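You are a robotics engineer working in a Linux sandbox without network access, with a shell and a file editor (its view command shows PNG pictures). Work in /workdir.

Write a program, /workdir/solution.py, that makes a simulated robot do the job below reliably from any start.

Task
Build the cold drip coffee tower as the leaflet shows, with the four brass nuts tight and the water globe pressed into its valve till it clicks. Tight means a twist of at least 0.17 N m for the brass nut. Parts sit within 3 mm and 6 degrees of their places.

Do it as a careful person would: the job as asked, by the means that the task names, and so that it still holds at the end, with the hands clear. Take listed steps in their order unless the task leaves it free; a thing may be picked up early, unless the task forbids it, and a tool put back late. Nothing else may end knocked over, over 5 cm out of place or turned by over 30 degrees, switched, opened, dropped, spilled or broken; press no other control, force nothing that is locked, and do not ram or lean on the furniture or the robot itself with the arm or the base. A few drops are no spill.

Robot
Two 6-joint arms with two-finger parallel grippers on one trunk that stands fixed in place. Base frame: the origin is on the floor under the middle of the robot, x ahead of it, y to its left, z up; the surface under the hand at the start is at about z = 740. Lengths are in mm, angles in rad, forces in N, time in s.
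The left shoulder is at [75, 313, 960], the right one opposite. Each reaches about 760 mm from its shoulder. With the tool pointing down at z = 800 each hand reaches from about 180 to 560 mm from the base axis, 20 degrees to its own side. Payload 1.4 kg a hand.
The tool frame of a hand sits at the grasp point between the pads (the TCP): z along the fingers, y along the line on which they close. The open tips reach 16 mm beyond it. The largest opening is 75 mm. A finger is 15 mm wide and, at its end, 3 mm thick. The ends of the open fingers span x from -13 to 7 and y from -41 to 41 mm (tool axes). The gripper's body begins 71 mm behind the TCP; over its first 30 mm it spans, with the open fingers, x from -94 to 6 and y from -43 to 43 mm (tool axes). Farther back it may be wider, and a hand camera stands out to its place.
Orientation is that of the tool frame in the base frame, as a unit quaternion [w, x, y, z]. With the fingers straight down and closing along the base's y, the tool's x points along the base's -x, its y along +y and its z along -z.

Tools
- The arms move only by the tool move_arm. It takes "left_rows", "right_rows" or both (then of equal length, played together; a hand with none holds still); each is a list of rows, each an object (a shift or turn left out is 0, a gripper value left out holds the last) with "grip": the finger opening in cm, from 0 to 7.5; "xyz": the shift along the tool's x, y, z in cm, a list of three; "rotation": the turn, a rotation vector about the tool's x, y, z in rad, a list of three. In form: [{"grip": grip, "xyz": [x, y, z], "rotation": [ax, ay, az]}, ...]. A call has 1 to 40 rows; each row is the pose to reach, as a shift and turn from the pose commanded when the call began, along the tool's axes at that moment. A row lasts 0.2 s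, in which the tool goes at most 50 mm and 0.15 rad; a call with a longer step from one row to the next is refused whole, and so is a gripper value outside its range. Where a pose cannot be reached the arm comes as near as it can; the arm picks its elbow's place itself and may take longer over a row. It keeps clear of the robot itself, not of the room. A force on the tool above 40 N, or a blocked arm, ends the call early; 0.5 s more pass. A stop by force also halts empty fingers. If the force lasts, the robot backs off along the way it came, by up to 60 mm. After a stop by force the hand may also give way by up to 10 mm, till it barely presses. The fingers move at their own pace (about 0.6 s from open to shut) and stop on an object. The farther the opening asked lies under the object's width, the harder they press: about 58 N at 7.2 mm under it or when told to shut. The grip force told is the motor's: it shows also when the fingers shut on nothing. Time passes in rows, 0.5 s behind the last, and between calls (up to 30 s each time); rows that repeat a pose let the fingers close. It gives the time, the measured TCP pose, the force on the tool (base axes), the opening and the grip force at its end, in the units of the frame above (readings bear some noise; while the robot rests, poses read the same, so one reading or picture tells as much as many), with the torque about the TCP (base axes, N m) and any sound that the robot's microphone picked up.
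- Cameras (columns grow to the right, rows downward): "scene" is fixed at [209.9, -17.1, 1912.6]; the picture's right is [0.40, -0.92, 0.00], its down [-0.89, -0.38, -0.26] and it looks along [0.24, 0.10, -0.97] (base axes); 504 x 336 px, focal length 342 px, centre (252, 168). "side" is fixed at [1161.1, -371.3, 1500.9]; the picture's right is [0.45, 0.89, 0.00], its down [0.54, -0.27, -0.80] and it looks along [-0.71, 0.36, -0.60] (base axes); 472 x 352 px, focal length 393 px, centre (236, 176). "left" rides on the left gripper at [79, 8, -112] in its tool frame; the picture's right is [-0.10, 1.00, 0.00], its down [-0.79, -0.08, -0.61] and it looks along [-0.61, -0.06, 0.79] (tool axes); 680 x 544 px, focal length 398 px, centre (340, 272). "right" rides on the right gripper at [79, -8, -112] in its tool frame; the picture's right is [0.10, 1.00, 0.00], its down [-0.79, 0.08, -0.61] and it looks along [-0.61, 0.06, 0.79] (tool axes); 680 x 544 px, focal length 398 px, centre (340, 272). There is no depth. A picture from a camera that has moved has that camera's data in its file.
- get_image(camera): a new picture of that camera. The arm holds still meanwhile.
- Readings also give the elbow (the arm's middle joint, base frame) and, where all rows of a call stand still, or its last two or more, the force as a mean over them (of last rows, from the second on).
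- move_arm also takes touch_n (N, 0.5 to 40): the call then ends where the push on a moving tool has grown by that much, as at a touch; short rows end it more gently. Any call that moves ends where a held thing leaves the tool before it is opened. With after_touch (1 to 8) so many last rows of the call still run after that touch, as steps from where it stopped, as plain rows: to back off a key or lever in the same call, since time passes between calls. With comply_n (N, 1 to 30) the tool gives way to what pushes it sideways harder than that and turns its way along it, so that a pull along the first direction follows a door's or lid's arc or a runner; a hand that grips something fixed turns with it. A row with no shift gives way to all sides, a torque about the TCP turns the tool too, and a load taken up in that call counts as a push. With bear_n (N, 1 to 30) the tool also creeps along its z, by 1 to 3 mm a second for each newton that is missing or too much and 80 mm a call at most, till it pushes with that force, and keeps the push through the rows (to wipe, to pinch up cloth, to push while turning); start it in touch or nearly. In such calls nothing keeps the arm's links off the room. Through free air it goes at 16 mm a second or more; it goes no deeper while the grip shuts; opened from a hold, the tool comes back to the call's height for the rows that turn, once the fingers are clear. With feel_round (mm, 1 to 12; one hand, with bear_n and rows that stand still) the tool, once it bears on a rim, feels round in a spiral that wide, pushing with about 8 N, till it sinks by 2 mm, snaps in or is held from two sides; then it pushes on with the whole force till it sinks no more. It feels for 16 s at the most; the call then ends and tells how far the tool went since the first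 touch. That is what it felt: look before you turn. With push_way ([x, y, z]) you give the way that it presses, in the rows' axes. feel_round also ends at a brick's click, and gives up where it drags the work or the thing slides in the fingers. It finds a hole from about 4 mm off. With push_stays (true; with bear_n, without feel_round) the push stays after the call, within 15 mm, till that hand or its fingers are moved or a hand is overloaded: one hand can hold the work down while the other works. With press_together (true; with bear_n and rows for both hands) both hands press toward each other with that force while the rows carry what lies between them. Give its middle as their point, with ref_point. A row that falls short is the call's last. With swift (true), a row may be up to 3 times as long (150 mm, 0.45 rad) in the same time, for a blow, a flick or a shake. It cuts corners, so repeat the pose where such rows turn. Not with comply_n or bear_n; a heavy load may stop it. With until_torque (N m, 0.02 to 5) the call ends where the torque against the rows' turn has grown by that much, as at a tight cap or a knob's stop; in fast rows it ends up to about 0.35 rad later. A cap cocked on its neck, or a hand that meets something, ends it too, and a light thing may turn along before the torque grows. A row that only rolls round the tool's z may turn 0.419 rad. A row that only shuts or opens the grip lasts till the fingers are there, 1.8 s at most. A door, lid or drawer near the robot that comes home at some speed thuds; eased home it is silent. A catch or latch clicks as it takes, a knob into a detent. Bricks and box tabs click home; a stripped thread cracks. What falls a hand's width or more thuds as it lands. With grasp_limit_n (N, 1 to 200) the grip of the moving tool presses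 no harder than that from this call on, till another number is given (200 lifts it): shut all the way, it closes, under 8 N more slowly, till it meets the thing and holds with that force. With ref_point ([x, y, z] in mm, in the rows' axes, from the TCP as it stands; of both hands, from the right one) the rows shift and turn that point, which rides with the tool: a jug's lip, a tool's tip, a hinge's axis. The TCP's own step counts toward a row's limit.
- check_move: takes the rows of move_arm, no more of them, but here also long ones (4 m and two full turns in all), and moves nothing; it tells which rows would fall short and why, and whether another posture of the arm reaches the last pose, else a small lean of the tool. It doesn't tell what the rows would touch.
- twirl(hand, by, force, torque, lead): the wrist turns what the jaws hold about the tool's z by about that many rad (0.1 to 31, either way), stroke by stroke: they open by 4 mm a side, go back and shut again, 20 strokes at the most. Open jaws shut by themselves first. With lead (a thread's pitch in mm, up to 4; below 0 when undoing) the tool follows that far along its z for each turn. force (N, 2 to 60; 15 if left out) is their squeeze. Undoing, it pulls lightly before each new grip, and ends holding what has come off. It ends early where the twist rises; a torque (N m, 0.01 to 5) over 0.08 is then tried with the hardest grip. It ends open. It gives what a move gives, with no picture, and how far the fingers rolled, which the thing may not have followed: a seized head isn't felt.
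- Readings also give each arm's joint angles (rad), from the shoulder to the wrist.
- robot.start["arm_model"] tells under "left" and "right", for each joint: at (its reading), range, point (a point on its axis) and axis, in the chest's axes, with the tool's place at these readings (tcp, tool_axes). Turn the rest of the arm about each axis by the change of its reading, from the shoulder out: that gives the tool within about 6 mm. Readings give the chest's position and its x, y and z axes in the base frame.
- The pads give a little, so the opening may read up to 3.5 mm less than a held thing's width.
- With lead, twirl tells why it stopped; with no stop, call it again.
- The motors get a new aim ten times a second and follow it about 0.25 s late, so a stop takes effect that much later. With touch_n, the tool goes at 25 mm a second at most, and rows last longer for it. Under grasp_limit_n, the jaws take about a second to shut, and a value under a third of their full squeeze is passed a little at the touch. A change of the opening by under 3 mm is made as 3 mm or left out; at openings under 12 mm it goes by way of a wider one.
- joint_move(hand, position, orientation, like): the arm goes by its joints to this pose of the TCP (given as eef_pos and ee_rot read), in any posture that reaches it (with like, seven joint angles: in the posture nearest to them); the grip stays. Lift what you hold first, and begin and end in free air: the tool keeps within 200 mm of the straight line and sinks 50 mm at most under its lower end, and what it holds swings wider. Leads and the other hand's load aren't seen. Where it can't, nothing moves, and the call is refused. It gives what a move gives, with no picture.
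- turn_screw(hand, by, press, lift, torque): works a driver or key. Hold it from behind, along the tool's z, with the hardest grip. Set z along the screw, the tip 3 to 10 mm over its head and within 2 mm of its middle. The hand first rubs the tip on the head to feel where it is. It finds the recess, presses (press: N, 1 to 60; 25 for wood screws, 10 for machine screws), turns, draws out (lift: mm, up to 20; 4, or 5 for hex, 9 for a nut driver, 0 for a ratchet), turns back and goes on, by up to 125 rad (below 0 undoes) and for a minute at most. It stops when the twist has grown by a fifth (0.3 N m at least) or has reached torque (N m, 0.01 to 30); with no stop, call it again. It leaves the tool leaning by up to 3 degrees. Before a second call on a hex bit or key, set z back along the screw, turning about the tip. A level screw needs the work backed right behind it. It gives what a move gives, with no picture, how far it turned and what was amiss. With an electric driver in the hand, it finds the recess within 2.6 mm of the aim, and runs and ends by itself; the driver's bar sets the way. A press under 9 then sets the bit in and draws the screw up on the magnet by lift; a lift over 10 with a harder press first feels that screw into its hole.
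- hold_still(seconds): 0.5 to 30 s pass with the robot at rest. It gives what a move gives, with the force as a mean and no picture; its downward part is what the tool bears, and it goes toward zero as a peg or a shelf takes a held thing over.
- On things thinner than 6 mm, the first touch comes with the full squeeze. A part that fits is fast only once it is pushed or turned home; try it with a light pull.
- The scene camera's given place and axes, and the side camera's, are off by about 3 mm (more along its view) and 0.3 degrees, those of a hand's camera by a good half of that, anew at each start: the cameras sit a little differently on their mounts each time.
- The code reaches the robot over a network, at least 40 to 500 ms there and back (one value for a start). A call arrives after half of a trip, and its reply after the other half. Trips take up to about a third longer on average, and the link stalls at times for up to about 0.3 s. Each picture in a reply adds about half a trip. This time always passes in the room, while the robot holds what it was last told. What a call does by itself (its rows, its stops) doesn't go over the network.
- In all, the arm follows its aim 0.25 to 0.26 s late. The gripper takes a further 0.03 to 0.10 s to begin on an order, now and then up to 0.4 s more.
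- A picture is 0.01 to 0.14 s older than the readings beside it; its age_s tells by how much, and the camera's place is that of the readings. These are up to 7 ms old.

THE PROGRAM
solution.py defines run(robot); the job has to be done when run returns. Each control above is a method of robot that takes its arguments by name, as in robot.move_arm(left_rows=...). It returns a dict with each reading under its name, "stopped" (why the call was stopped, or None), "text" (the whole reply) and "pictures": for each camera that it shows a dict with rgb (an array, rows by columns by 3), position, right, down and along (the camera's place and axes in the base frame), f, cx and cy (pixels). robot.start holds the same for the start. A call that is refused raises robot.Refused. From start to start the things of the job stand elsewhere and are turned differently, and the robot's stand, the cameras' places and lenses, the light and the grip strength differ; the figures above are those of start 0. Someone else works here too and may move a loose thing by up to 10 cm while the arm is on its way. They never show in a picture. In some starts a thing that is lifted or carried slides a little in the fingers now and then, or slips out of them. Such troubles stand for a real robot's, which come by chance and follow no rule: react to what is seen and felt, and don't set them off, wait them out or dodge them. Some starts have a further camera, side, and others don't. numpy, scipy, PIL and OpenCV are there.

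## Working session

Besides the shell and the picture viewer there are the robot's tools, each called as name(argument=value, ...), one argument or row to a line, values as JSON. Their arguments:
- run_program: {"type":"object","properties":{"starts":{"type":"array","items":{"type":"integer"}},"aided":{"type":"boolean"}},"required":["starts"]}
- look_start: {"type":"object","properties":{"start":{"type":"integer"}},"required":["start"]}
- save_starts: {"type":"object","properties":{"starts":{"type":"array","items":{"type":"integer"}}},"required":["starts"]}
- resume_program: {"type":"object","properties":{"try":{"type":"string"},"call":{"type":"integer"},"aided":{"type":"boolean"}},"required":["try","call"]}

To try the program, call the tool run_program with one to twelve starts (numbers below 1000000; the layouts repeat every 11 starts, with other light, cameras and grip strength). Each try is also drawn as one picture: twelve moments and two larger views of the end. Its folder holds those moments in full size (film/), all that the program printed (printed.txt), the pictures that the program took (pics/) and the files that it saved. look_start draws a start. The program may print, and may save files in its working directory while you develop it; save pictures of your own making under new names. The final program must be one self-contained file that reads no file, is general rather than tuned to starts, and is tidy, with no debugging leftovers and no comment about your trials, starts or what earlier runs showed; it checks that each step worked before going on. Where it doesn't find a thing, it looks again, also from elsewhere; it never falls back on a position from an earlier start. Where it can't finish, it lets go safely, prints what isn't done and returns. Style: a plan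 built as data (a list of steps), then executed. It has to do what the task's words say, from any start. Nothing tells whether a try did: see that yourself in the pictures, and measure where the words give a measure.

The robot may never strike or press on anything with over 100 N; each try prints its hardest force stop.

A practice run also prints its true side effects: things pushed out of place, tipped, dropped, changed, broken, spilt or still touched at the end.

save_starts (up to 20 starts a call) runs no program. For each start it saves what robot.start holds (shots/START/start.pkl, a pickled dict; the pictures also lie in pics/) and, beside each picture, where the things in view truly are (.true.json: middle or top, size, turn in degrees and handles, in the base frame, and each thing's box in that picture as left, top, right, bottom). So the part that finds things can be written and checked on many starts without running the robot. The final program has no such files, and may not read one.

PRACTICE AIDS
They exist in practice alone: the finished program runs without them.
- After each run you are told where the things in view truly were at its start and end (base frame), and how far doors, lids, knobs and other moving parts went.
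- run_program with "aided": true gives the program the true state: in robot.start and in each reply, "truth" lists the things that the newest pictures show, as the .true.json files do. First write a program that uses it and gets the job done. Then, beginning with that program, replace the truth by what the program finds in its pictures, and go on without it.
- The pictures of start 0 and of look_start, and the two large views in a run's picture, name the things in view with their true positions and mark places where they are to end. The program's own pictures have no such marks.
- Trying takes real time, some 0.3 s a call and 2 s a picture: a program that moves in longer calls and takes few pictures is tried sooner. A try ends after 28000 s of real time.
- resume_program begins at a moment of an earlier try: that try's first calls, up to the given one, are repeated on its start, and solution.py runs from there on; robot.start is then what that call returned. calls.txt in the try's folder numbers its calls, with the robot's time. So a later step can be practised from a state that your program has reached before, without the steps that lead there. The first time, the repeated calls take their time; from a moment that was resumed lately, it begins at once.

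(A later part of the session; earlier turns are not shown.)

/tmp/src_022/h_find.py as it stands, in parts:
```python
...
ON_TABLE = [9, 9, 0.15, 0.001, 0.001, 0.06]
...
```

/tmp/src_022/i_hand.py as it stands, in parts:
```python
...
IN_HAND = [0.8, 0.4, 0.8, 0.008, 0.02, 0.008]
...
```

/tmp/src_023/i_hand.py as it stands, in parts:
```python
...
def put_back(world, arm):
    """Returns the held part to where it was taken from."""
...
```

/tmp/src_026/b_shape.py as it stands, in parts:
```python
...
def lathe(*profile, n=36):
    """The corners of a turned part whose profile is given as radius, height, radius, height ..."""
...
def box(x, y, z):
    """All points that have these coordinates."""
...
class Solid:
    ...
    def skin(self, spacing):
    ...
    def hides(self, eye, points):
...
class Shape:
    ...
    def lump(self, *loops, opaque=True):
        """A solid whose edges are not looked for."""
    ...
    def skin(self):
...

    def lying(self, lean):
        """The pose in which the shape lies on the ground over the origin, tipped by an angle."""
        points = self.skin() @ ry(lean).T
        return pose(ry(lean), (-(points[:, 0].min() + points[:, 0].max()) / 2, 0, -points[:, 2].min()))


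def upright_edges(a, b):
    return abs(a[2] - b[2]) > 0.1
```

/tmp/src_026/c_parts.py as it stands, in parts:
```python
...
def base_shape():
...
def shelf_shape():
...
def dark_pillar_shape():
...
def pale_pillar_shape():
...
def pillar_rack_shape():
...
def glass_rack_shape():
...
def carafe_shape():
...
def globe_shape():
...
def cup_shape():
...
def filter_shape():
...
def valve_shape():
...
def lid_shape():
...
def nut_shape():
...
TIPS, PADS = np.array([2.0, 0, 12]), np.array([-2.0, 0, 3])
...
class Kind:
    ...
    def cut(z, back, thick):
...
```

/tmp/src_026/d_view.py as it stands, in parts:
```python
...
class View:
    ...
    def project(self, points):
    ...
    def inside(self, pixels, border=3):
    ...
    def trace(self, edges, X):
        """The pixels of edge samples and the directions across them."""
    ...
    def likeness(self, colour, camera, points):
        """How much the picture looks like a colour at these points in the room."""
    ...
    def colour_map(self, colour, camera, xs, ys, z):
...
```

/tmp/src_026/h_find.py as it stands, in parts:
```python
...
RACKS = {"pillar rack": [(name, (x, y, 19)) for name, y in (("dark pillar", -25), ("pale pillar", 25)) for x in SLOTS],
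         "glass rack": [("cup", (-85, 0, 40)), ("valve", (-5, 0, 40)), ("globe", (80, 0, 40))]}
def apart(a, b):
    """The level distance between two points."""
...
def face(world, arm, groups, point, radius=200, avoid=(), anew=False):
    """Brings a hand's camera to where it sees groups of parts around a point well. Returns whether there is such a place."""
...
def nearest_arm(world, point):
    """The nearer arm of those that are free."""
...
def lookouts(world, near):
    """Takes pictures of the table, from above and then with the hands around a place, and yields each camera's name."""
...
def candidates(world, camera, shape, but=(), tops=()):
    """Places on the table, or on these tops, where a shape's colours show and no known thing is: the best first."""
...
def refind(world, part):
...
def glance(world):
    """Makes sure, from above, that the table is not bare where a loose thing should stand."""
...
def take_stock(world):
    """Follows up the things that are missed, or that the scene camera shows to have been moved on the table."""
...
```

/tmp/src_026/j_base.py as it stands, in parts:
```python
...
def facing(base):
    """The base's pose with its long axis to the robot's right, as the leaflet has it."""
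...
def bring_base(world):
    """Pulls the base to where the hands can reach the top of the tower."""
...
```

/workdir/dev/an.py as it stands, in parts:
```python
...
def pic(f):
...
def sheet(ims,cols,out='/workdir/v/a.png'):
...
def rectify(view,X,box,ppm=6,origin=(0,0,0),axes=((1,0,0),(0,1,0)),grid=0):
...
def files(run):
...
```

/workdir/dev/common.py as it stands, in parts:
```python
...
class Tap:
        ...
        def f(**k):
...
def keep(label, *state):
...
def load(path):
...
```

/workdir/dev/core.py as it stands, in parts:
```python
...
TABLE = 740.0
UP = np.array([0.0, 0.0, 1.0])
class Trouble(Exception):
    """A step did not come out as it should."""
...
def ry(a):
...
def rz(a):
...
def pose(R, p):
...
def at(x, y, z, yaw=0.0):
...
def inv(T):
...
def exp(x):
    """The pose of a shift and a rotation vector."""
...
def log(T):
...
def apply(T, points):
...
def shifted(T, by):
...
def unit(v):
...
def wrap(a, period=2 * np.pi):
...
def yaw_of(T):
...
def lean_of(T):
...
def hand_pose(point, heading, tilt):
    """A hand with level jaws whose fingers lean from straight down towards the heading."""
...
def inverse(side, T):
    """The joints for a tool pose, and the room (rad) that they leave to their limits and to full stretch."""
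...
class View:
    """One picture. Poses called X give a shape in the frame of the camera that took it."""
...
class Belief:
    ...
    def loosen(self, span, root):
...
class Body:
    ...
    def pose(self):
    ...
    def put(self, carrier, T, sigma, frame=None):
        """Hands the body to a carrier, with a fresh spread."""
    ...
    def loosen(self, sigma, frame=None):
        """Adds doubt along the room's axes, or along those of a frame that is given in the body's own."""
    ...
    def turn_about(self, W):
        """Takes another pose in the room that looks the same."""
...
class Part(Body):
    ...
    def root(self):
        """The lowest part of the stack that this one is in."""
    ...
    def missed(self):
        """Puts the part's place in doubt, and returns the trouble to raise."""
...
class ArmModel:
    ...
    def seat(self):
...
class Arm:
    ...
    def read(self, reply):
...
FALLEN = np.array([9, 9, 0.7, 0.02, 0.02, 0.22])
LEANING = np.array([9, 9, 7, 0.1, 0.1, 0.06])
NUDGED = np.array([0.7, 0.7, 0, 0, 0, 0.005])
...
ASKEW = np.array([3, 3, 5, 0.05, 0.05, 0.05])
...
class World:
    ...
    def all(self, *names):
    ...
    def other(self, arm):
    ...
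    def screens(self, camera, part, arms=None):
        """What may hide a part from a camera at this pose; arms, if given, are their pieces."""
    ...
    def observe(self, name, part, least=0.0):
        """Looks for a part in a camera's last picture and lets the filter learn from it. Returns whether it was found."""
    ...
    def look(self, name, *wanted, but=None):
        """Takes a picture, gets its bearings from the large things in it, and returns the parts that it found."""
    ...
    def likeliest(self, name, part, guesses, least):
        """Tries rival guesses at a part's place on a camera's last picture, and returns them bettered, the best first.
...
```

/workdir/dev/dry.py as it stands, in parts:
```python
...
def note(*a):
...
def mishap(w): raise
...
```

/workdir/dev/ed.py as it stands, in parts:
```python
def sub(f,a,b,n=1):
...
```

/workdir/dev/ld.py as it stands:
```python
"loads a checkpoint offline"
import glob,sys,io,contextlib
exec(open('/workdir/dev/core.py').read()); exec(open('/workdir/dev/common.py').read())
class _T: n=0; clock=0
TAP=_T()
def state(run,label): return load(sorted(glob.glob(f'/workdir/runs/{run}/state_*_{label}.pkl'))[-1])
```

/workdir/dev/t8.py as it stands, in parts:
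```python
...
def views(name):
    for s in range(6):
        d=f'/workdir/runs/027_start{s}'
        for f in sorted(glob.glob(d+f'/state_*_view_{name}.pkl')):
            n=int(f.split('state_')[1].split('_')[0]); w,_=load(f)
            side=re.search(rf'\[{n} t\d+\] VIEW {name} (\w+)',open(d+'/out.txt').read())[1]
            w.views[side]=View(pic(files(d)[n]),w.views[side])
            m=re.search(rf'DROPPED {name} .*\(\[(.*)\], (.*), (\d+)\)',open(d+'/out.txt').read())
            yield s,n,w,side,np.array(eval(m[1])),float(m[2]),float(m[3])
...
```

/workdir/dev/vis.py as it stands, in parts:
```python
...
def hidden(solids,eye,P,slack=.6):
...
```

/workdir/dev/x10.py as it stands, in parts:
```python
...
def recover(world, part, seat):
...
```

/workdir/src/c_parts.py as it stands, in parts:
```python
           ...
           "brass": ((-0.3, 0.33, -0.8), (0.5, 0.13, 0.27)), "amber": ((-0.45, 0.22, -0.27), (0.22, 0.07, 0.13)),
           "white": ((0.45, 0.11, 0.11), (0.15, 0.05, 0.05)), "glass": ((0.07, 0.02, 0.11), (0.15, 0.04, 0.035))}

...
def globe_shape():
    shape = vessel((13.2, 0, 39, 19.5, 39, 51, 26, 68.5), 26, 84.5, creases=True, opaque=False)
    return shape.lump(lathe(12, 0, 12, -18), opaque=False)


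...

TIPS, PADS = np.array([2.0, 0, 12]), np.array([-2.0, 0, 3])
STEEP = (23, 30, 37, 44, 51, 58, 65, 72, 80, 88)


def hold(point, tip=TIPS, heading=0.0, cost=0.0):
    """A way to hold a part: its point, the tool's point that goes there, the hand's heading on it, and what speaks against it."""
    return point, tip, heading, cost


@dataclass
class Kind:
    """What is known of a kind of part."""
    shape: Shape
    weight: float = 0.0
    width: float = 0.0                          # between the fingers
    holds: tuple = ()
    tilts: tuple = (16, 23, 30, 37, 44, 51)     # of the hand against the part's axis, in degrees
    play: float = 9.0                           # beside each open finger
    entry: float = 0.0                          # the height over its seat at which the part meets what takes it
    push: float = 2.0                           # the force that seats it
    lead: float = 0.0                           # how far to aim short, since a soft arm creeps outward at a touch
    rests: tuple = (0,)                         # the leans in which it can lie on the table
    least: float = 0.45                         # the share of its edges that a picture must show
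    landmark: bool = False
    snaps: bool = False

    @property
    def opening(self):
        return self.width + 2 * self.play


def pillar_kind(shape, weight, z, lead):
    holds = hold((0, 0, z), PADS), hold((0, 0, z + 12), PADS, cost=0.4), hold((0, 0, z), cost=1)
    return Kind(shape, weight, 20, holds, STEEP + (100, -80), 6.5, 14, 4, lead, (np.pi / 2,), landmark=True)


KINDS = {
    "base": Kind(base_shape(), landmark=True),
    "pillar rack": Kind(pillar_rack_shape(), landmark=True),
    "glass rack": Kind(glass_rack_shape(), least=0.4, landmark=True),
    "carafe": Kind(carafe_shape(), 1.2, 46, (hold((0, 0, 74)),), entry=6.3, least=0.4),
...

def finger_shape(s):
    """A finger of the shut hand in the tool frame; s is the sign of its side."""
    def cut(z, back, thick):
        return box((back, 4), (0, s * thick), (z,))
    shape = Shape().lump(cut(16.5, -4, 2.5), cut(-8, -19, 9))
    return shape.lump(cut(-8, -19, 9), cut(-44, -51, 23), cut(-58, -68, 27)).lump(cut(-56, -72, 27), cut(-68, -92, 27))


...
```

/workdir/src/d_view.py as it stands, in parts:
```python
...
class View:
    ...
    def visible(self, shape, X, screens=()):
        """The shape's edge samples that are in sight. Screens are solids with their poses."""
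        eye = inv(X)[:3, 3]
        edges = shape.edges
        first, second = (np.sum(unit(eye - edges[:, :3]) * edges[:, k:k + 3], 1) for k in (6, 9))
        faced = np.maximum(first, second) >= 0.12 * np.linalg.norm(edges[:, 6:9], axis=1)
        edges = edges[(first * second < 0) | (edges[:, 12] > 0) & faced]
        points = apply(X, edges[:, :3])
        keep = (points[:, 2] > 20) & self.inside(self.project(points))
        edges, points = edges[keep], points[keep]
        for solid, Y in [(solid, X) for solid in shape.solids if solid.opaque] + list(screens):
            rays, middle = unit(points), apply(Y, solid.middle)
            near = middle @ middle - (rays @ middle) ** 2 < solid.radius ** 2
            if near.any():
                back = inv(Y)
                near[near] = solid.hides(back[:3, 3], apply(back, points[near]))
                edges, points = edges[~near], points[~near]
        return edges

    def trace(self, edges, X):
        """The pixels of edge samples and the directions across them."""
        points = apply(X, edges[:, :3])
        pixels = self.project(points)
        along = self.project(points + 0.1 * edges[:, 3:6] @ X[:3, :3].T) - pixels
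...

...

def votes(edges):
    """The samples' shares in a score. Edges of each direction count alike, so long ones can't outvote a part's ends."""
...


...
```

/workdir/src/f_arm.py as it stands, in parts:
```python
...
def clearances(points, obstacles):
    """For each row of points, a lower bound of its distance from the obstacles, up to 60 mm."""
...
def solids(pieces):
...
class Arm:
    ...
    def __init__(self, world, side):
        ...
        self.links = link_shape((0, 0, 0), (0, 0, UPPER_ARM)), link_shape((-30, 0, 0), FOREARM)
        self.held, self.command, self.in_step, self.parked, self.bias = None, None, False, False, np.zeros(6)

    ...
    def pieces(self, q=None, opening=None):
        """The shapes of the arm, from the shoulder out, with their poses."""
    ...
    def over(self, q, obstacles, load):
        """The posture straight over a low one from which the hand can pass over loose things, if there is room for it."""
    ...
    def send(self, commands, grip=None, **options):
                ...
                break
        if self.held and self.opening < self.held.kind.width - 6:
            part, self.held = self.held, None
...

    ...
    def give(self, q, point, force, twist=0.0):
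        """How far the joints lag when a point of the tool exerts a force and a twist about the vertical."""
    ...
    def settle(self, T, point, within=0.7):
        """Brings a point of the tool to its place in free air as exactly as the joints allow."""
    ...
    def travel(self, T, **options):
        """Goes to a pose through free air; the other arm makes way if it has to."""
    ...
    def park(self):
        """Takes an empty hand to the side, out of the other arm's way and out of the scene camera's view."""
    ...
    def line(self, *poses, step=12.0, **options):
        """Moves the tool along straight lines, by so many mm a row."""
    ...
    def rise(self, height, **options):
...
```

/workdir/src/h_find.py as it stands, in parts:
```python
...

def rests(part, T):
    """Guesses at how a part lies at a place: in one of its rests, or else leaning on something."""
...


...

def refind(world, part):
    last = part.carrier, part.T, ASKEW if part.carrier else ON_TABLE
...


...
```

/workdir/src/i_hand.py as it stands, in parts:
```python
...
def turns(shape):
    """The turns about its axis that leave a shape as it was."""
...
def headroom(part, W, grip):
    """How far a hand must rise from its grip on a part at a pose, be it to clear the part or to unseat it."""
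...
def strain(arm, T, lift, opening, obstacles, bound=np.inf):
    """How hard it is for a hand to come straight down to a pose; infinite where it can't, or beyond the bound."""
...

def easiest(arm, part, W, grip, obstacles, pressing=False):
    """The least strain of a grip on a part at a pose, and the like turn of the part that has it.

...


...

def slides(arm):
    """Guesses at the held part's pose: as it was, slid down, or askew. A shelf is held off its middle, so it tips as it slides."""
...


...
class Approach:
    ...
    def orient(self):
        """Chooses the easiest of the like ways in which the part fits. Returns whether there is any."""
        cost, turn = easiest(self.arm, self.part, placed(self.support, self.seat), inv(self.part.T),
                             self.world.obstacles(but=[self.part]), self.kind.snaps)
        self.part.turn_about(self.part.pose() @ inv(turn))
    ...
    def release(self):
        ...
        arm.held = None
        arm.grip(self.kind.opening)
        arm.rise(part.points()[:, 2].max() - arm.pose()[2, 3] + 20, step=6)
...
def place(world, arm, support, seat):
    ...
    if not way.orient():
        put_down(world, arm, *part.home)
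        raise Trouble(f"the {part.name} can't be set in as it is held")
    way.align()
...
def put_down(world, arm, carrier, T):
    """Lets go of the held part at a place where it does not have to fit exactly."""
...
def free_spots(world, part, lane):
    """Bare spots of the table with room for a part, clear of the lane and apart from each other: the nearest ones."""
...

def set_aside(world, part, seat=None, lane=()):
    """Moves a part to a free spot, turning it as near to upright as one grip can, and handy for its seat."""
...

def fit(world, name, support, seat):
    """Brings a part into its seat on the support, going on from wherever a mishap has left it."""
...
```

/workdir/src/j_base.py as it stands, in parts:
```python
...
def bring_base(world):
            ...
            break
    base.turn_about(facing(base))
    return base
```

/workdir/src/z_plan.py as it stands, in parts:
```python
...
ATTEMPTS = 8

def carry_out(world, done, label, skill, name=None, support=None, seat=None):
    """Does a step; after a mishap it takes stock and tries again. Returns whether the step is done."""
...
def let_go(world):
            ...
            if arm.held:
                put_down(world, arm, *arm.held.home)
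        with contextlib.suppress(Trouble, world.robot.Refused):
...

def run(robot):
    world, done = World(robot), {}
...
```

View /workdir/v/a.png

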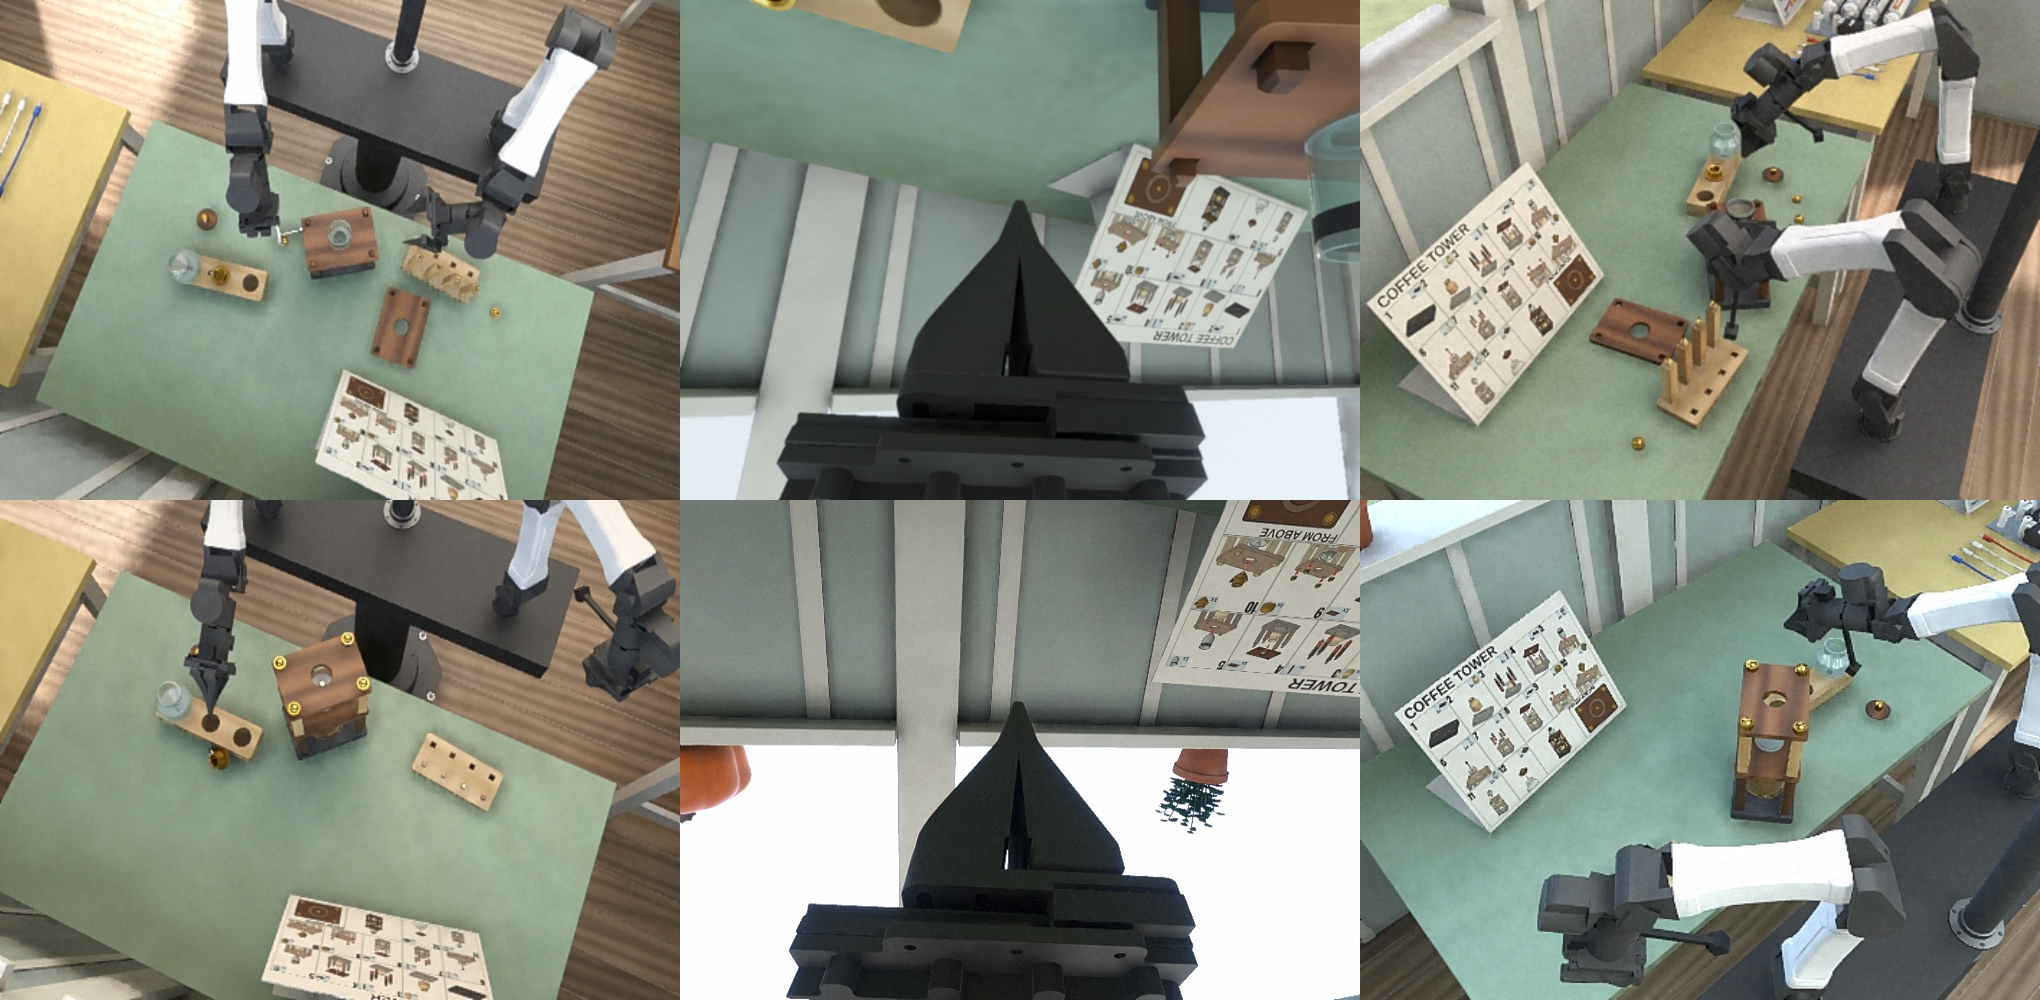

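```bash
cd /workdir/dev; export OMP_NUM_THREADS=1 OPENBLAS_NUM_THREADS=1; sed -i "s/files(d)\[n\]/files(f'027_start{s}')[n]/" t8.py; python3 t8.py valve,cup,lid 55
```

```text
(no output)
```

View /workdir/v/a.png

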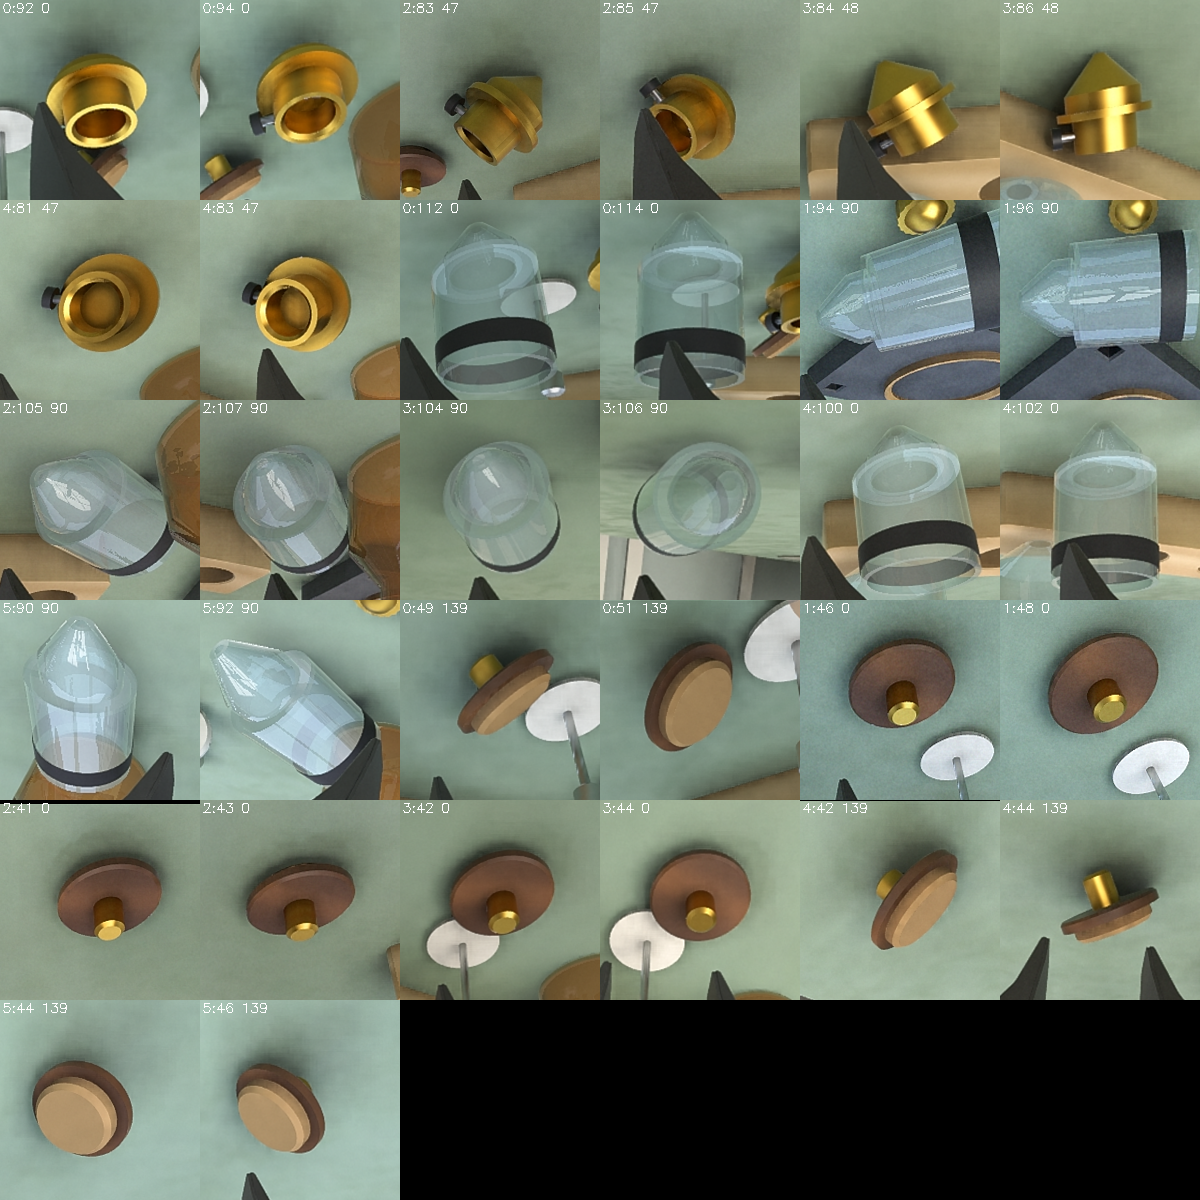

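```bash
cd /workdir/dev; export OMP_NUM_THREADS=1 OPENBLAS_NUM_THREADS=1; cat > t9.py <<'EOF'
exec(open('ld.py').read())
from an import files,pic,sheet,rectify
ims=[]
for s in range(6):
    run=f'027_start{s}';F=files(run);n=max(n for n,f in F.items() if 'scene' in f)
    w,_=load(sorted(glob.glob(f'/workdir/runs/{run}/state_*.pkl'),key=lambda f:int(f.split('state_')[1].split('_')[0]))[-1])
    v=View(pic(F[n]));ims.append(rectify(v,inv(w.cameras['scene'].pose()),(280,760,-600,150),0.9,(0,0,770)))
sheet(ims,3)
EOF
python3 t9.py; grep -h -E 'fit (globe|cup|valve|lid|filter|carafe)' ../runs/02[56]_start*/out.txt | awk '{print $4,$5,$7}' | sort | uniq -c | tr '\n' ';' | sed 's/  */ /g'
```

```text
 18 carafe right 23.0; 4 carafe right 30.0; 3 carafe right 37.0; 1 cup left 58.0; 6 cup right 37.0; 2 cup right 44.0; 8 cup right 51.0; 4 cup right 65.0; 1 filter left 51.0; 11 filter right 37.0; 8 filter right 44.0; 5 globe right 58.0; 5 globe right 65.0; 5 globe right 72.0; 2 globe right 80.0; 15 lid right 52.0; 2 lid right 56.0; 1 valve right 58.0; 17 valve right 65.0;
```

View /workdir/v/a.png

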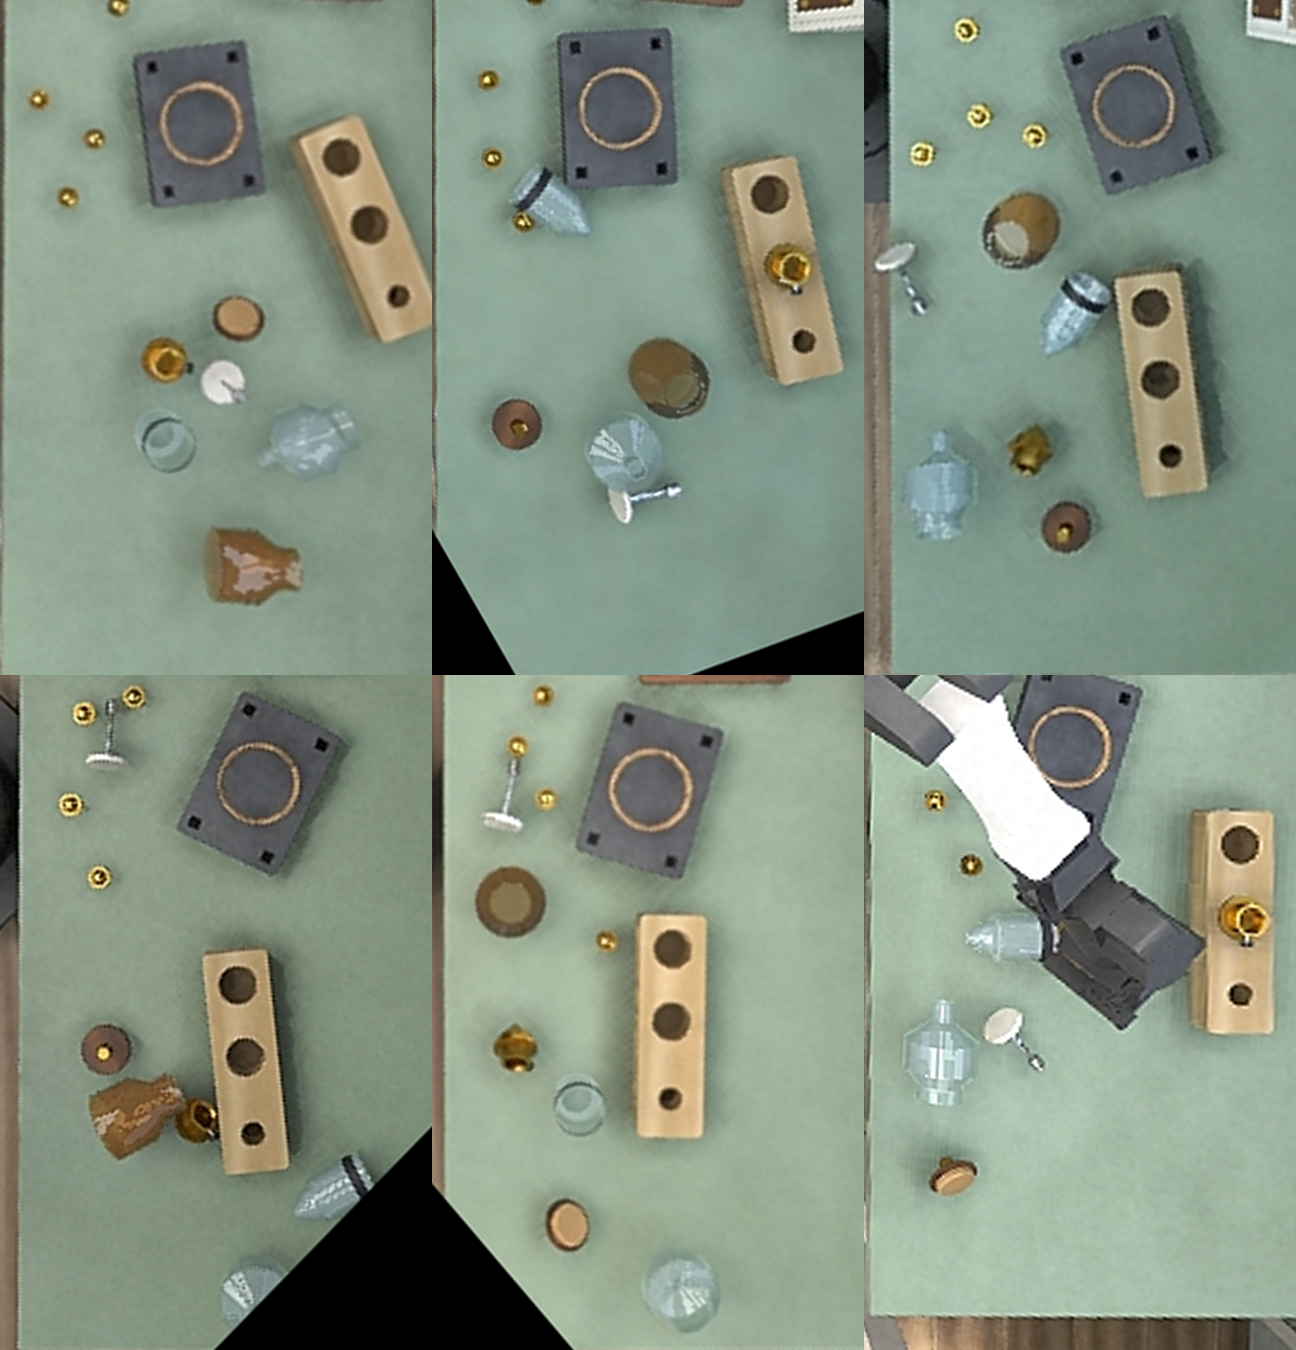

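```bash
cd /workdir/dev; export OMP_NUM_THREADS=1 OPENBLAS_NUM_THREADS=1; cat > /tmp/e2.py <<'EOF'
exec(open('/workdir/dev/ed.py').read())
# shapes
cut('b_shape.py','    def lying(','\n\ndef upright_edges','''    def lying(self, lean, roll=0.0):
        """The pose in which the shape lies on the ground over the origin, rolled about its axis and tipped by an angle."""
        R = ry(lean) @ rz(roll)
        points = self.skin() @ R.T
        return pose(R, (-(points[:, 0].min() + points[:, 0].max()) / 2, 0, -points[:, 2].min()))
''')
sub('c_parts.py','''"glass": ((0.07, 0.02, 0.11), (0.15, 0.04, 0.035))}''','''"glass": ((0.07, 0.02, 0.11), (0.15, 0.04, 0.035)),
           "black": ((-1.2, 0.15, 0.1), (0.3, 0.09, 0.1))}''')
sub('c_parts.py','return shape.lump(lathe(12, 0, 12, -18), opaque=False)','return shape.lump(lathe(7.5, 0, 7.5, -23.5), opaque=False)')
cut('c_parts.py','TIPS, PADS =','def finger_shape','''TIPS, PADS = np.array([2.0, 0, 12]), np.array([-2.0, 0, 3])
BETWEEN, KNOB = (TIPS + PADS) / 2, box((25.5, 28), (-2, 2), (12, 15.5))
# Tilts of the hand against a part's axis, in degrees; the last two sets are for parts that have fallen over.
LOW, STEEP = (16, 23, 30, 37, 44, 51), (23, 30, 37, 44, 51, 58, 65, 72, 80, 88)
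ACROSS, OVER = (100, 125, -55, -80), (147, -133)
SIDEWAYS = np.pi / 2


@dataclass
class Hold:
    """A way to hold a part."""
    point: tuple
    tip: np.ndarray                 # the tool's point that goes to the part's
    width: float                    # between the fingers
    tilts: tuple
    heading: float = 0.0
    play: float = 9.0               # beside each open finger
    cost: float = 0.0               # what speaks against it

    @property
    def opening(self):
        return self.width + 2 * self.play


@dataclass
class Kind:
    """What is known of a kind of part."""
    shape: Shape
    weight: float = 0.0
    holds: tuple = ()
    entry: float = 0.0              # the height over its seat at which the part meets what takes it
    push: float = 2.0               # the force that seats it
    lead: float = 0.0               # how far to aim short, since a soft arm creeps outward at a touch
    rests: tuple = (0,)             # the leans in which it can lie on the table
    lays: tuple = (0, 0.17)         # the leans at which it may be let go there, the best first
    rolls: tuple = (0,)             # the turns about its axis that make a difference when it lies
    least: float = 0.45             # the share of its edges that a picture must show
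    landmark: bool = False
    snaps: bool = False


def pillar_kind(shape, weight, z, lead):
    holds = [Hold((0, 0, z + up), tip, 20, STEEP + ACROSS, play=6.5, cost=cost)
             for up, tip, cost in ((0, PADS, 0), (12, PADS, 0.4), (0, TIPS, 1))]
    return Kind(shape, weight, holds, 14, 4, lead, (SIDEWAYS,), (SIDEWAYS, 1.74), landmark=True)


KINDS = {
    "base": Kind(base_shape(), landmark=True),
    "pillar rack": Kind(pillar_rack_shape(), landmark=True),
    "glass rack": Kind(glass_rack_shape(), least=0.4, landmark=True),
    "carafe": Kind(carafe_shape(), 1.2,
                   (Hold((0, 0, 74), TIPS, 46, LOW), Hold((0, 0, 79), BETWEEN, 46, (58, 65, 72, 100, 118, -62, -80), cost=1.5)),
                   entry=6.3, rests=(0, SIDEWAYS), lays=(0, 0.3, SIDEWAYS), least=0.4),
    "dark pillar": pillar_kind(dark_pillar_shape(), 0.35, 91, 1.3),
    "pale pillar": pillar_kind(pale_pillar_shape(), 0.3, 80, 0.6),
    "shelf": Kind(shelf_shape(), 1.6, [Hold((0, y, 7), TIPS, 40, LOW) for y in (40, -40)], 26, 3, least=0.5, landmark=True),
    "cup": Kind(cup_shape(), 0.7,
                (Hold((0, 0, 32), PADS, 55, STEEP + ACROSS + OVER), Hold((0, 0, 50), PADS, 55, STEEP, cost=0.5)),
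                entry=30, rests=(0, SIDEWAYS, np.pi), lays=(SIDEWAYS, 1.9)),
    "filter": Kind(filter_shape(), 0.3,
                   (Hold((0, 0, 68), BETWEEN, 14, LOW), Hold((0, 0, 68), TIPS, 14, LOW, cost=0.4),
                    Hold((0, 0, 68), TIPS, 14, STEEP[5:] + ACROSS, cost=1.5)),
                   entry=58, push=1, rests=(0, 1.81), lays=(0, 0.4, 1.81)),
    "nut": Kind(nut_shape(), 0.4, (Hold((0, 0, 7.7), TIPS, 24, (*LOW, 58, -43, 100, -80, *OVER), play=7),),
                entry=3.4, rests=(0, SIDEWAYS, 2.67, np.pi), lays=(0, 0.17, SIDEWAYS, 1.74)),
    "valve": Kind(valve_shape(), 1.5,
                  [Hold((6, 0, 13), TIPS, 46, (*STEEP, -10, -30, *ACROSS), heading, 4.5) for heading in (SIDEWAYS, -SIDEWAYS)] +
                  [Hold((0, 0, 14), TIPS, 34, (*STEEP, -10, -30, 100), heading, cost=2) for heading in (0, 0.6, -0.6, np.pi, 2.55, -2.55)],
                  entry=28, rests=(0, 0.83, 1.99), lays=(0.83, 1.2, 1.99), rolls=(SIDEWAYS, -SIDEWAYS, np.pi, 0)),
    "globe": Kind(globe_shape(), 1.5,
                  (Hold((0, 0, 77), PADS, 52, (*STEEP[3:], 100, -80)), Hold((0, 0, -15), BETWEEN, 15, (135, 147, 165, -133), cost=2)),
                  entry=18, rests=(0, SIDEWAYS, 1.94, np.pi), lays=(SIDEWAYS, 1.94), least=0.38, snaps=True),
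    "lid": Kind(lid_shape(), 0.4,
                (Hold((0, 0, 22), TIPS, 16, (40, 44, 48, 52, 56)),
                 Hold((0, 0, 10.2), BETWEEN, 56, (100, 110, 147, 170, -100, -110, -133), cost=3)),
                entry=8, rests=(0, 2.43), lays=(0, 1.0, 1.2, 2.43), least=0.4),
}


''')
# view
cut('d_view.py','        edges, points = edges[keep], points[keep]\n','    def trace(','''        return edges[keep][~hidden(points[keep], [(solid, X) for solid in shape.solids if solid.opaque] + list(screens))]

''')
sub('d_view.py','''def votes(edges):''','''def hidden(points, screens):
    """Which of these points in a camera's frame lie behind screens."""
    rays, behind = unit(points), np.zeros(len(points), bool)
    for solid, X in screens:
        middle = apply(X, solid.middle)
        near = ~behind & (middle @ middle - (rays @ middle) ** 2 < solid.radius ** 2)
        if near.any():
            back = inv(X)
            behind[near] = solid.hides(back[:3, 3], apply(back, points[near]))
    return behind


def votes(edges):''')
# arm
sub('f_arm.py','self.held, self.command, self.in_step, self.parked, self.bias = None, None, False, False, np.zeros(6)',
 'self.held = self.hold = self.command = None\n        self.in_step, self.parked, self.bias = False, False, np.zeros(6)')
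sub('f_arm.py','self.held.kind.width - 6','self.hold.width - 6')
# hand
cut('i_hand.py','def easiest(','def slides(','''def easiest(arm, part, W, grip, opening, obstacles, pressing=False):
    """The least strain of a grip on a part at a pose, and the like turn of the part that has it.

    For pressing, the wrist should give little.
    """
    symmetries, lift = turns(part.shape), headroom(part, W, grip)
    level = [k for k, turn in enumerate(symmetries) if abs((W @ turn @ grip)[2, 1]) < 0.45]
    best, solutions = (np.inf, 0), {k: inverse(arm.side, W @ symmetries[k] @ grip) for k in level}
    for k in sorted(level, key=lambda k: -solutions[k][1]):
        (q, room), T = solutions[k], W @ symmetries[k] @ grip
        if room > 0:
            extra = 5 * abs(T[2, 1]) + (np.abs(arm.give(q, TIPS, 120 * UP)).max() if pressing else 0)
            best = min(best, (extra + strain(arm, T, lift, opening, obstacles, best[0] - extra), k))
    return best[0], symmetries[best[1]]


@dataclass
class Grip:
    """An arm's hold on a part, with the tool's pose in the part's frame."""
    cost: float = np.inf
    arm: Arm = None
    hold: Hold = None
    T: np.ndarray = None


def choose_grip(world, part, start, seat):
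    """The grip that best suits a part both at its start and at its seat."""
    obstacles, best = world.obstacles(but=[part]), Grip()
    for hold, arm in itertools.product(part.kind.holds, world.arms.values()):
        for tilt in hold.tilts:
            T = hand_pose(hold.point, hold.heading, np.radians(tilt)) @ at(*-hold.tip)
            cost = hold.cost + 0.005 * abs(tilt) + 0.4 * sum(old.arm is arm and np.allclose(old.T[2], T[2]) for old in part.tried)
            for W, pressing in ((seat, part.kind.snaps), (start, False)):
                more, turn = easiest(arm, part, W, T, hold.opening, obstacles, pressing) if cost < best.cost else (np.inf, None)
                cost += more
            best = Grip(cost, arm, hold, turn @ T) if cost < best.cost else best
    return best


def pick(world, part, grip):
    arm, hold, T = grip.arm, grip.hold, grip.T
    lift = headroom(part, part.pose(), T)
    note("fit", part.name, arm.side, grip.cost, np.degrees(np.arccos(-T[2, 2])), T[:3, 3], hold.width, np.degrees(lean_of(part.pose())))
    part.tried.append(grip)
    arm.travel(shifted(part.pose() @ T, lift * UP), grip=hold.opening)
    part.loosen(NUDGED)
    if part not in world.look(arm.side, part):
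        raise part.missed()
    arm.line(shifted(part.pose() @ T, 18 * UP), step=7)
    world.look(arm.side, part)
    arm.line(part.pose() @ T, step=4)
    miss = log(inv(part.pose() @ T) @ arm.pose())
    note("pick miss", miss[:3], np.degrees(miss[3:]))
    if np.linalg.norm(miss[:3]) > 1.2:
        arm.settle(part.pose() @ T, TIPS, 1.0)
    arm.grip(0)
    miss = log(inv(part.pose() @ T) @ arm.pose())
    note("closed", arm.opening, miss[:3], np.degrees(miss[3:]))
    if not -5 < arm.opening - hold.width < 3:
        arm.grip(hold.opening)
        arm.rise(lift)
        raise part.missed()
    T, part.home = T @ exp(miss * (1, 0, 1, 0, 1, 0)), (part.carrier, part.T)
    part.put(arm.model, inv(T), IN_HAND, T)
    arm.held, arm.hold = part, hold
    arm.rise(min(lift, part.kind.entry + 26), step=4)
    note("lifted", arm.opening, arm.force)


''')
sub('i_hand.py','''inv(self.part.T),
                             self.world.obstacles(but=[self.part]), self.kind.snaps)''','''inv(self.part.T),
                             self.arm.hold.opening, self.world.obstacles(but=[self.part]), self.kind.snaps)''')
sub('i_hand.py','arm.grip(self.kind.opening)','arm.grip(arm.hold.opening)')
sub('i_hand.py','''        put_down(world, arm, *part.home)
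        raise Trouble(f"the {part.name} can't be set in''','''        put_back(world, arm)
        raise Trouble(f"the {part.name} can't be set in''')
cut('i_hand.py','def set_aside(','def fit(','''def put_back(world, arm):
    """Puts the held part down where it was taken from or, if something else is there now, on a free spot."""
    part, (carrier, T) = arm.held, arm.held.home
    if not carrier and clearances(apply(T, part.shape.skin())[None], world.obstacles(but=[part, world.table]))[0] < 0:
        T = shifted(T, (free_spots(world, part, [])[0] - T[:3, 3]) * (1, 1, 0))
    put_down(world, arm, carrier, T)


def set_aside(world, part, seat=None, lane=()):
    """Moves a part to a free spot, turning it as near to upright as one grip can, and handy for its seat."""
    kind, spots, rng = part.kind, free_spots(world, part, list(lane)), np.random.default_rng(len(part.tried))
    for lean in kind.lays:
        choices, rest = [], max(rest for rest in kind.rests if rest <= lean)
        for spot, yaw, roll in itertools.product(spots, np.arange(4) * np.pi / 2 if lean else [0], kind.rolls):
            T = at(*spot, yaw)
            grip = choose_grip(world, part, part.pose(), T @ part.shape.lying(lean, roll))
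            if grip.cost < np.inf:
                onward = 0 if seat is None else choose_grip(world, part, T @ part.shape.lying(rest, roll), seat).cost
                choices.append((grip.cost + min(onward, rng.uniform(7, 10)) + apart(spot, part.middle()) / 250, grip, T, roll))
        if choices:
            _, grip, T, roll = min(choices, key=lambda choice: choice[0])
            note("aside", grip.arm.side, T[:3, 3], yaw_of(T), lean, roll)
            pick(world, part, grip)
            part.home = None, T @ part.shape.lying(lean, roll)
            put_down(world, grip.arm, *part.home)
            if not confirm(world, part, rests(part, T)):
                raise part.missed()
            return
    raise Trouble(f"no grip can move the {part.name}")


def fetch(world, parts, seat):
    """Picks up the one of these parts that is easiest to bring to a seat, if need be by way of the table. Returns the arm."""
    for _ in range(4):
        parts = sorted(parts, key=lambda part: apart(part.middle(), seat[:3, 3]) + 300 * lean_of(part.pose()))
        grip, part = min(((choose_grip(world, part, part.pose(), seat), part) for part in parts[:2]), key=lambda choice: choice[0].cost)
        if grip.cost < np.inf:
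            pick(world, part, grip)
            return grip.arm
        set_aside(world, part, seat)
    raise Trouble(f"no grip takes the {part.name} to its place")


''')
sub('j_base.py','put_down(world, arm, *arm.held.home)','put_back(world, arm)')
sub('j_base.py','''    base.turn_about(facing(base))
''','''    base.turn_about(facing(base))
    base.home = None, base.T
''')
sub('z_plan.py','put_down(world, arm, *arm.held.home)','put_back(world, arm)')
cut('z_plan.py','def carry_out(','def run(','''def recover(world, done):
    """Takes stock after a mishap, and brings the base back if it has been moved while it was bare."""
    take_stock(world)
    base = done.get("base")
    if base and "carafe" not in done and apart(base.middle(), base.home[1][:3, 3]) > 20:
        bring_base(world)


def carry_out(world, done, label, skill, name=None, support=None, seat=None):
    """Does a step; after a mishap it recovers and tries again. Returns whether the step is done."""
    for attempt in range(ATTEMPTS):
        try:
            if "survey" in done and attempt:
                recover(world, done)
            elif "survey" in done:
                glance(world)
            done[label] = skill(world, name, done[support], seat) if name else skill(world)
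            keep(label, world, done)
            return True
        except Exception as trouble:
            print(f"{label}: {trouble}")
            world.mishaps += 1
            mishap(world)
    return False


def let_go(world):
    """Puts down what is held and takes the hands away."""
    for arm in world.arms.values():
        with contextlib.suppress(Exception):
            if arm.held:
                put_back(world, arm)
        with contextlib.suppress(Exception):
            arm.park()


''')
# finding
cut('h_find.py','def rests(','def refind(','''def strays(world, camera, part):
    """Places where a part may have fallen: there the table is covered, but not by anything that is known."""
    view, eye, cell = world.views[camera], world.cameras[camera].pose(), 3.0
    xs, ys = np.arange(world.edge + 9, 780, cell), np.arange(-560, 560, cell)
    points, size = apply(inv(eye), box(xs, ys, [TABLE])), np.ptp(part.shape.skin(), axis=0)
    known = world.obstacles(but=[part, world.table]) + solids(piece for arm in world.arms.values() for piece in arm.pieces())
    known = ~view.inside(view.project(points)) | hidden(points, [(solid, inv(eye) @ T) for solid, T in known])
    known = cv2.dilate(known.reshape(len(xs), len(ys)).astype(np.uint8), np.ones((7, 7)))
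    covered = (cv2.blur(view.colour_map("table", eye, xs, ys, TABLE), (3, 3)) < 0.55) & (known == 0)
    count, labels = cv2.connectedComponents(cv2.dilate(covered.astype(np.uint8), np.ones((9, 9))))
    found = []
    for k in range(1, count):
        cells = np.argwhere(covered & (labels == k)).astype(np.float32) * cell
        (x, y), radius = cv2.minEnclosingCircle(cells)
        if len(cells) > 12 and 0.2 < radius / size.max() < 1.2:
            spot = np.array([xs[0] + x, ys[0] + y, TABLE])
            found.append(at(*(spot + (eye[:3, 3] - spot) * size.min() / 2 / (eye[2, 3] - TABLE))[:2], TABLE))
    return found


def rests(part, T):
    """Guesses at how a part lies at a place: in one of its rests, or else leaning on something."""
    shape, guesses = part.shape, []
    angular = 0 < shape.period < 2 * np.pi or not part.kind.holds
    for lean in part.kind.rests:
        tipped, lying = 0 < lean < np.pi, shape.lying(lean, part.kind.rolls[0])
        for yaw in np.arange(0, 2 * np.pi, np.pi if angular else np.pi / 4) if tipped else [0]:
            guesses.append((-0.12 * (lean > 0), None, T @ at(0, 0, 0, yaw) @ lying, FALLEN if tipped else ON_TABLE))
    return guesses + [(-0.25, None, shifted(T, 8 * UP), LEANING) for _, _, T, _ in guesses[:2] if angular]


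def places(world, part):
    """Goes looking for a missed part, and yields rival guesses for each place where it may be."""
    last, middle, stack = part.pose(), part.middle(), [other for other in world.parts if other.root() is part]
    tops = world.all("shelf", "base", *RACKS) if part.name == "nut" else []
    for carrier, T in [(part.carrier, part.T)] if part.carrier else [part.home, part.bound]:
        if carrier and apart((carrier.pose() @ T)[:3, 3], middle) < 30:
            yield [(0, carrier, T, ASKEW)]
    for count, camera in enumerate(lookouts(world, middle)):
        found = candidates(world, camera, part.shape, [part, *stack], tops)[:6] if part.shape.paints else []
        if len(part.kind.rests) > 1:
            found += [T for T in strays(world, camera, part) if all(apart(T[:3, 3], other[:3, 3]) > 15 for other in found)]
        for T in sorted(found, key=lambda T: apart(T[:3, 3], middle))[:3]:
            turn = yaw_of(inv(last) @ T)
            yield rests(part, T @ at(0, 0, 0, wrap(turn, part.shape.period) - turn) if stack[1:] else T)
        if count == 0 and not part.carrier:
            yield [(0, None, last, ON_TABLE)] + rests(part, at(*middle[:2], TABLE, yaw_of(last)))


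def find_knob(valve, shots):
    """Turns the valve about its axis to where these views, with their cameras' poses, show its black knob."""
    poses = [valve.pose() @ at(0, 0, 0, turn) for turn in np.arange(48) * np.pi / 24]
    points = np.array([apply(T, KNOB) for T in poses])
    black = sum(view.likeness("black", eye, points).mean(1) for view, eye in shots)
    if black.max() > 0.3:
        valve.turn_about(poses[np.argmax(np.roll(black, 1) + black + np.roll(black, -1))])
        valve.loosen([0, 0, 0, 0, 0, 0.1], np.eye(4))


def confirm(world, part, guesses):
    """Looks at a place from two sides and takes the best of the guesses at how a part is there. Returns whether it holds."""
    part.put(*guesses[0][1:])
    arm, shots = nearest_arm(world, part.middle()), []
    for anew in (False, True):
        if face(world, arm, [[part]], part.middle(), anew=anew):
            world.look(arm.side)
            shots.append((world.views[arm.side], arm.camera.pose()))
            guesses = world.likeliest(arm.side, part, guesses, part.kind.least)[:8]
            part.put(*guesses[0][1:])
    note("confirm", part.name, part.middle(), np.degrees(lean_of(part.pose())), [round(float(g[0]), 2) for g in guesses[:4]])
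    others = world.obstacles(but=[*world.furniture, *(other for other in world.parts if other.root() is part.root())])
    part.doubted = guesses[0][0] < 1.6 * part.kind.least or clearances(np.array([[part.middle()]]), others)[0] < 0
    if not part.doubted:
        if part.name == "valve":
            find_knob(part, shots)
        world.observe(arm.side, part)
    return not part.doubted


''')
EOF
python3 /tmp/e2.py; cd ..; python3 dev/build.py; cd dev; python3 lint.py; cat dry.py
```

```text
undefined set()
unused set()
unused attr set()
2122 lines; long: 7 max 142
"dry run of the whole plan with perfect perception: tests the planners"
import sys,core
from fake import *
T0=time.time();_ob=core.World.observe
def note(*a):
    if a[0] in('fit','aside','drag','base at','swing'): print(f'  [{time.time()-T0:.0f}s t{R.t:.0f}]',*[round(float(x),2) if isinstance(x,(float,np.floating)) else x for x in a],flush=True)
core.note=note;core.keep=lambda *a:0
def mishap(w): raise
core.mishap=mishap
core.press=lambda arm:print('   give',arm.give(arm.q,TIPS,-30*UP)) or True
core.Swing.wrench=lambda *a:1
core.World.likeliest=lambda w,name,part,g,least:[(2,*g[0][1:])]
core.World.scores=lambda w,n,p:[1]*len(n)
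core.glance=lambda w:0
core.World.observe=lambda w,name,part,least=0:_ob(w,name,part,least) if name=='scene' else True
core.World.look=lambda w,name,*wanted,but=0:list(w.parts)
core.Arm.FRICTION=np.zeros(6);core.Arm.holding=lambda a,q,push=0,twist=0:q
def grip(arm,opening):
    if opening==0: opening=R.width
    arm.synchronise();return arm.send([arm.q],grip=opening)
core.Arm.grip=grip
_pick=core.pick
def pick(w,arm,body,g): R.width=body.kind.width;_pick(w,arm,body,g)
core.pick=pick
def tow(w,base,corner,track):
    c,arm,g=core.choose_pinch(w,corner,track,w.obstacles(but=[base]));print('  tow',corner[:2],arm and arm.side,round(c,2),track[0][:2,3].round(),round(np.degrees(yaw_of(track[0]))),'->',track[-1][:2,3].round(),round(np.degrees(yaw_of(track[-1]))),f'{time.time()-T0:.0f}s');base.T=track[-1]
core.tow=tow
for st in map(int,sys.argv[1:]):
    R=Fake(st);w=World(R);print('start',st)
    try:
        done={}
        for step in PLAN:
            if not carry_out(w,done,*step): break
    except Trouble as e:
        import traceback;print('TROUBLE',e,[f.name for f in traceback.extract_tb(e.__traceback__)])
```

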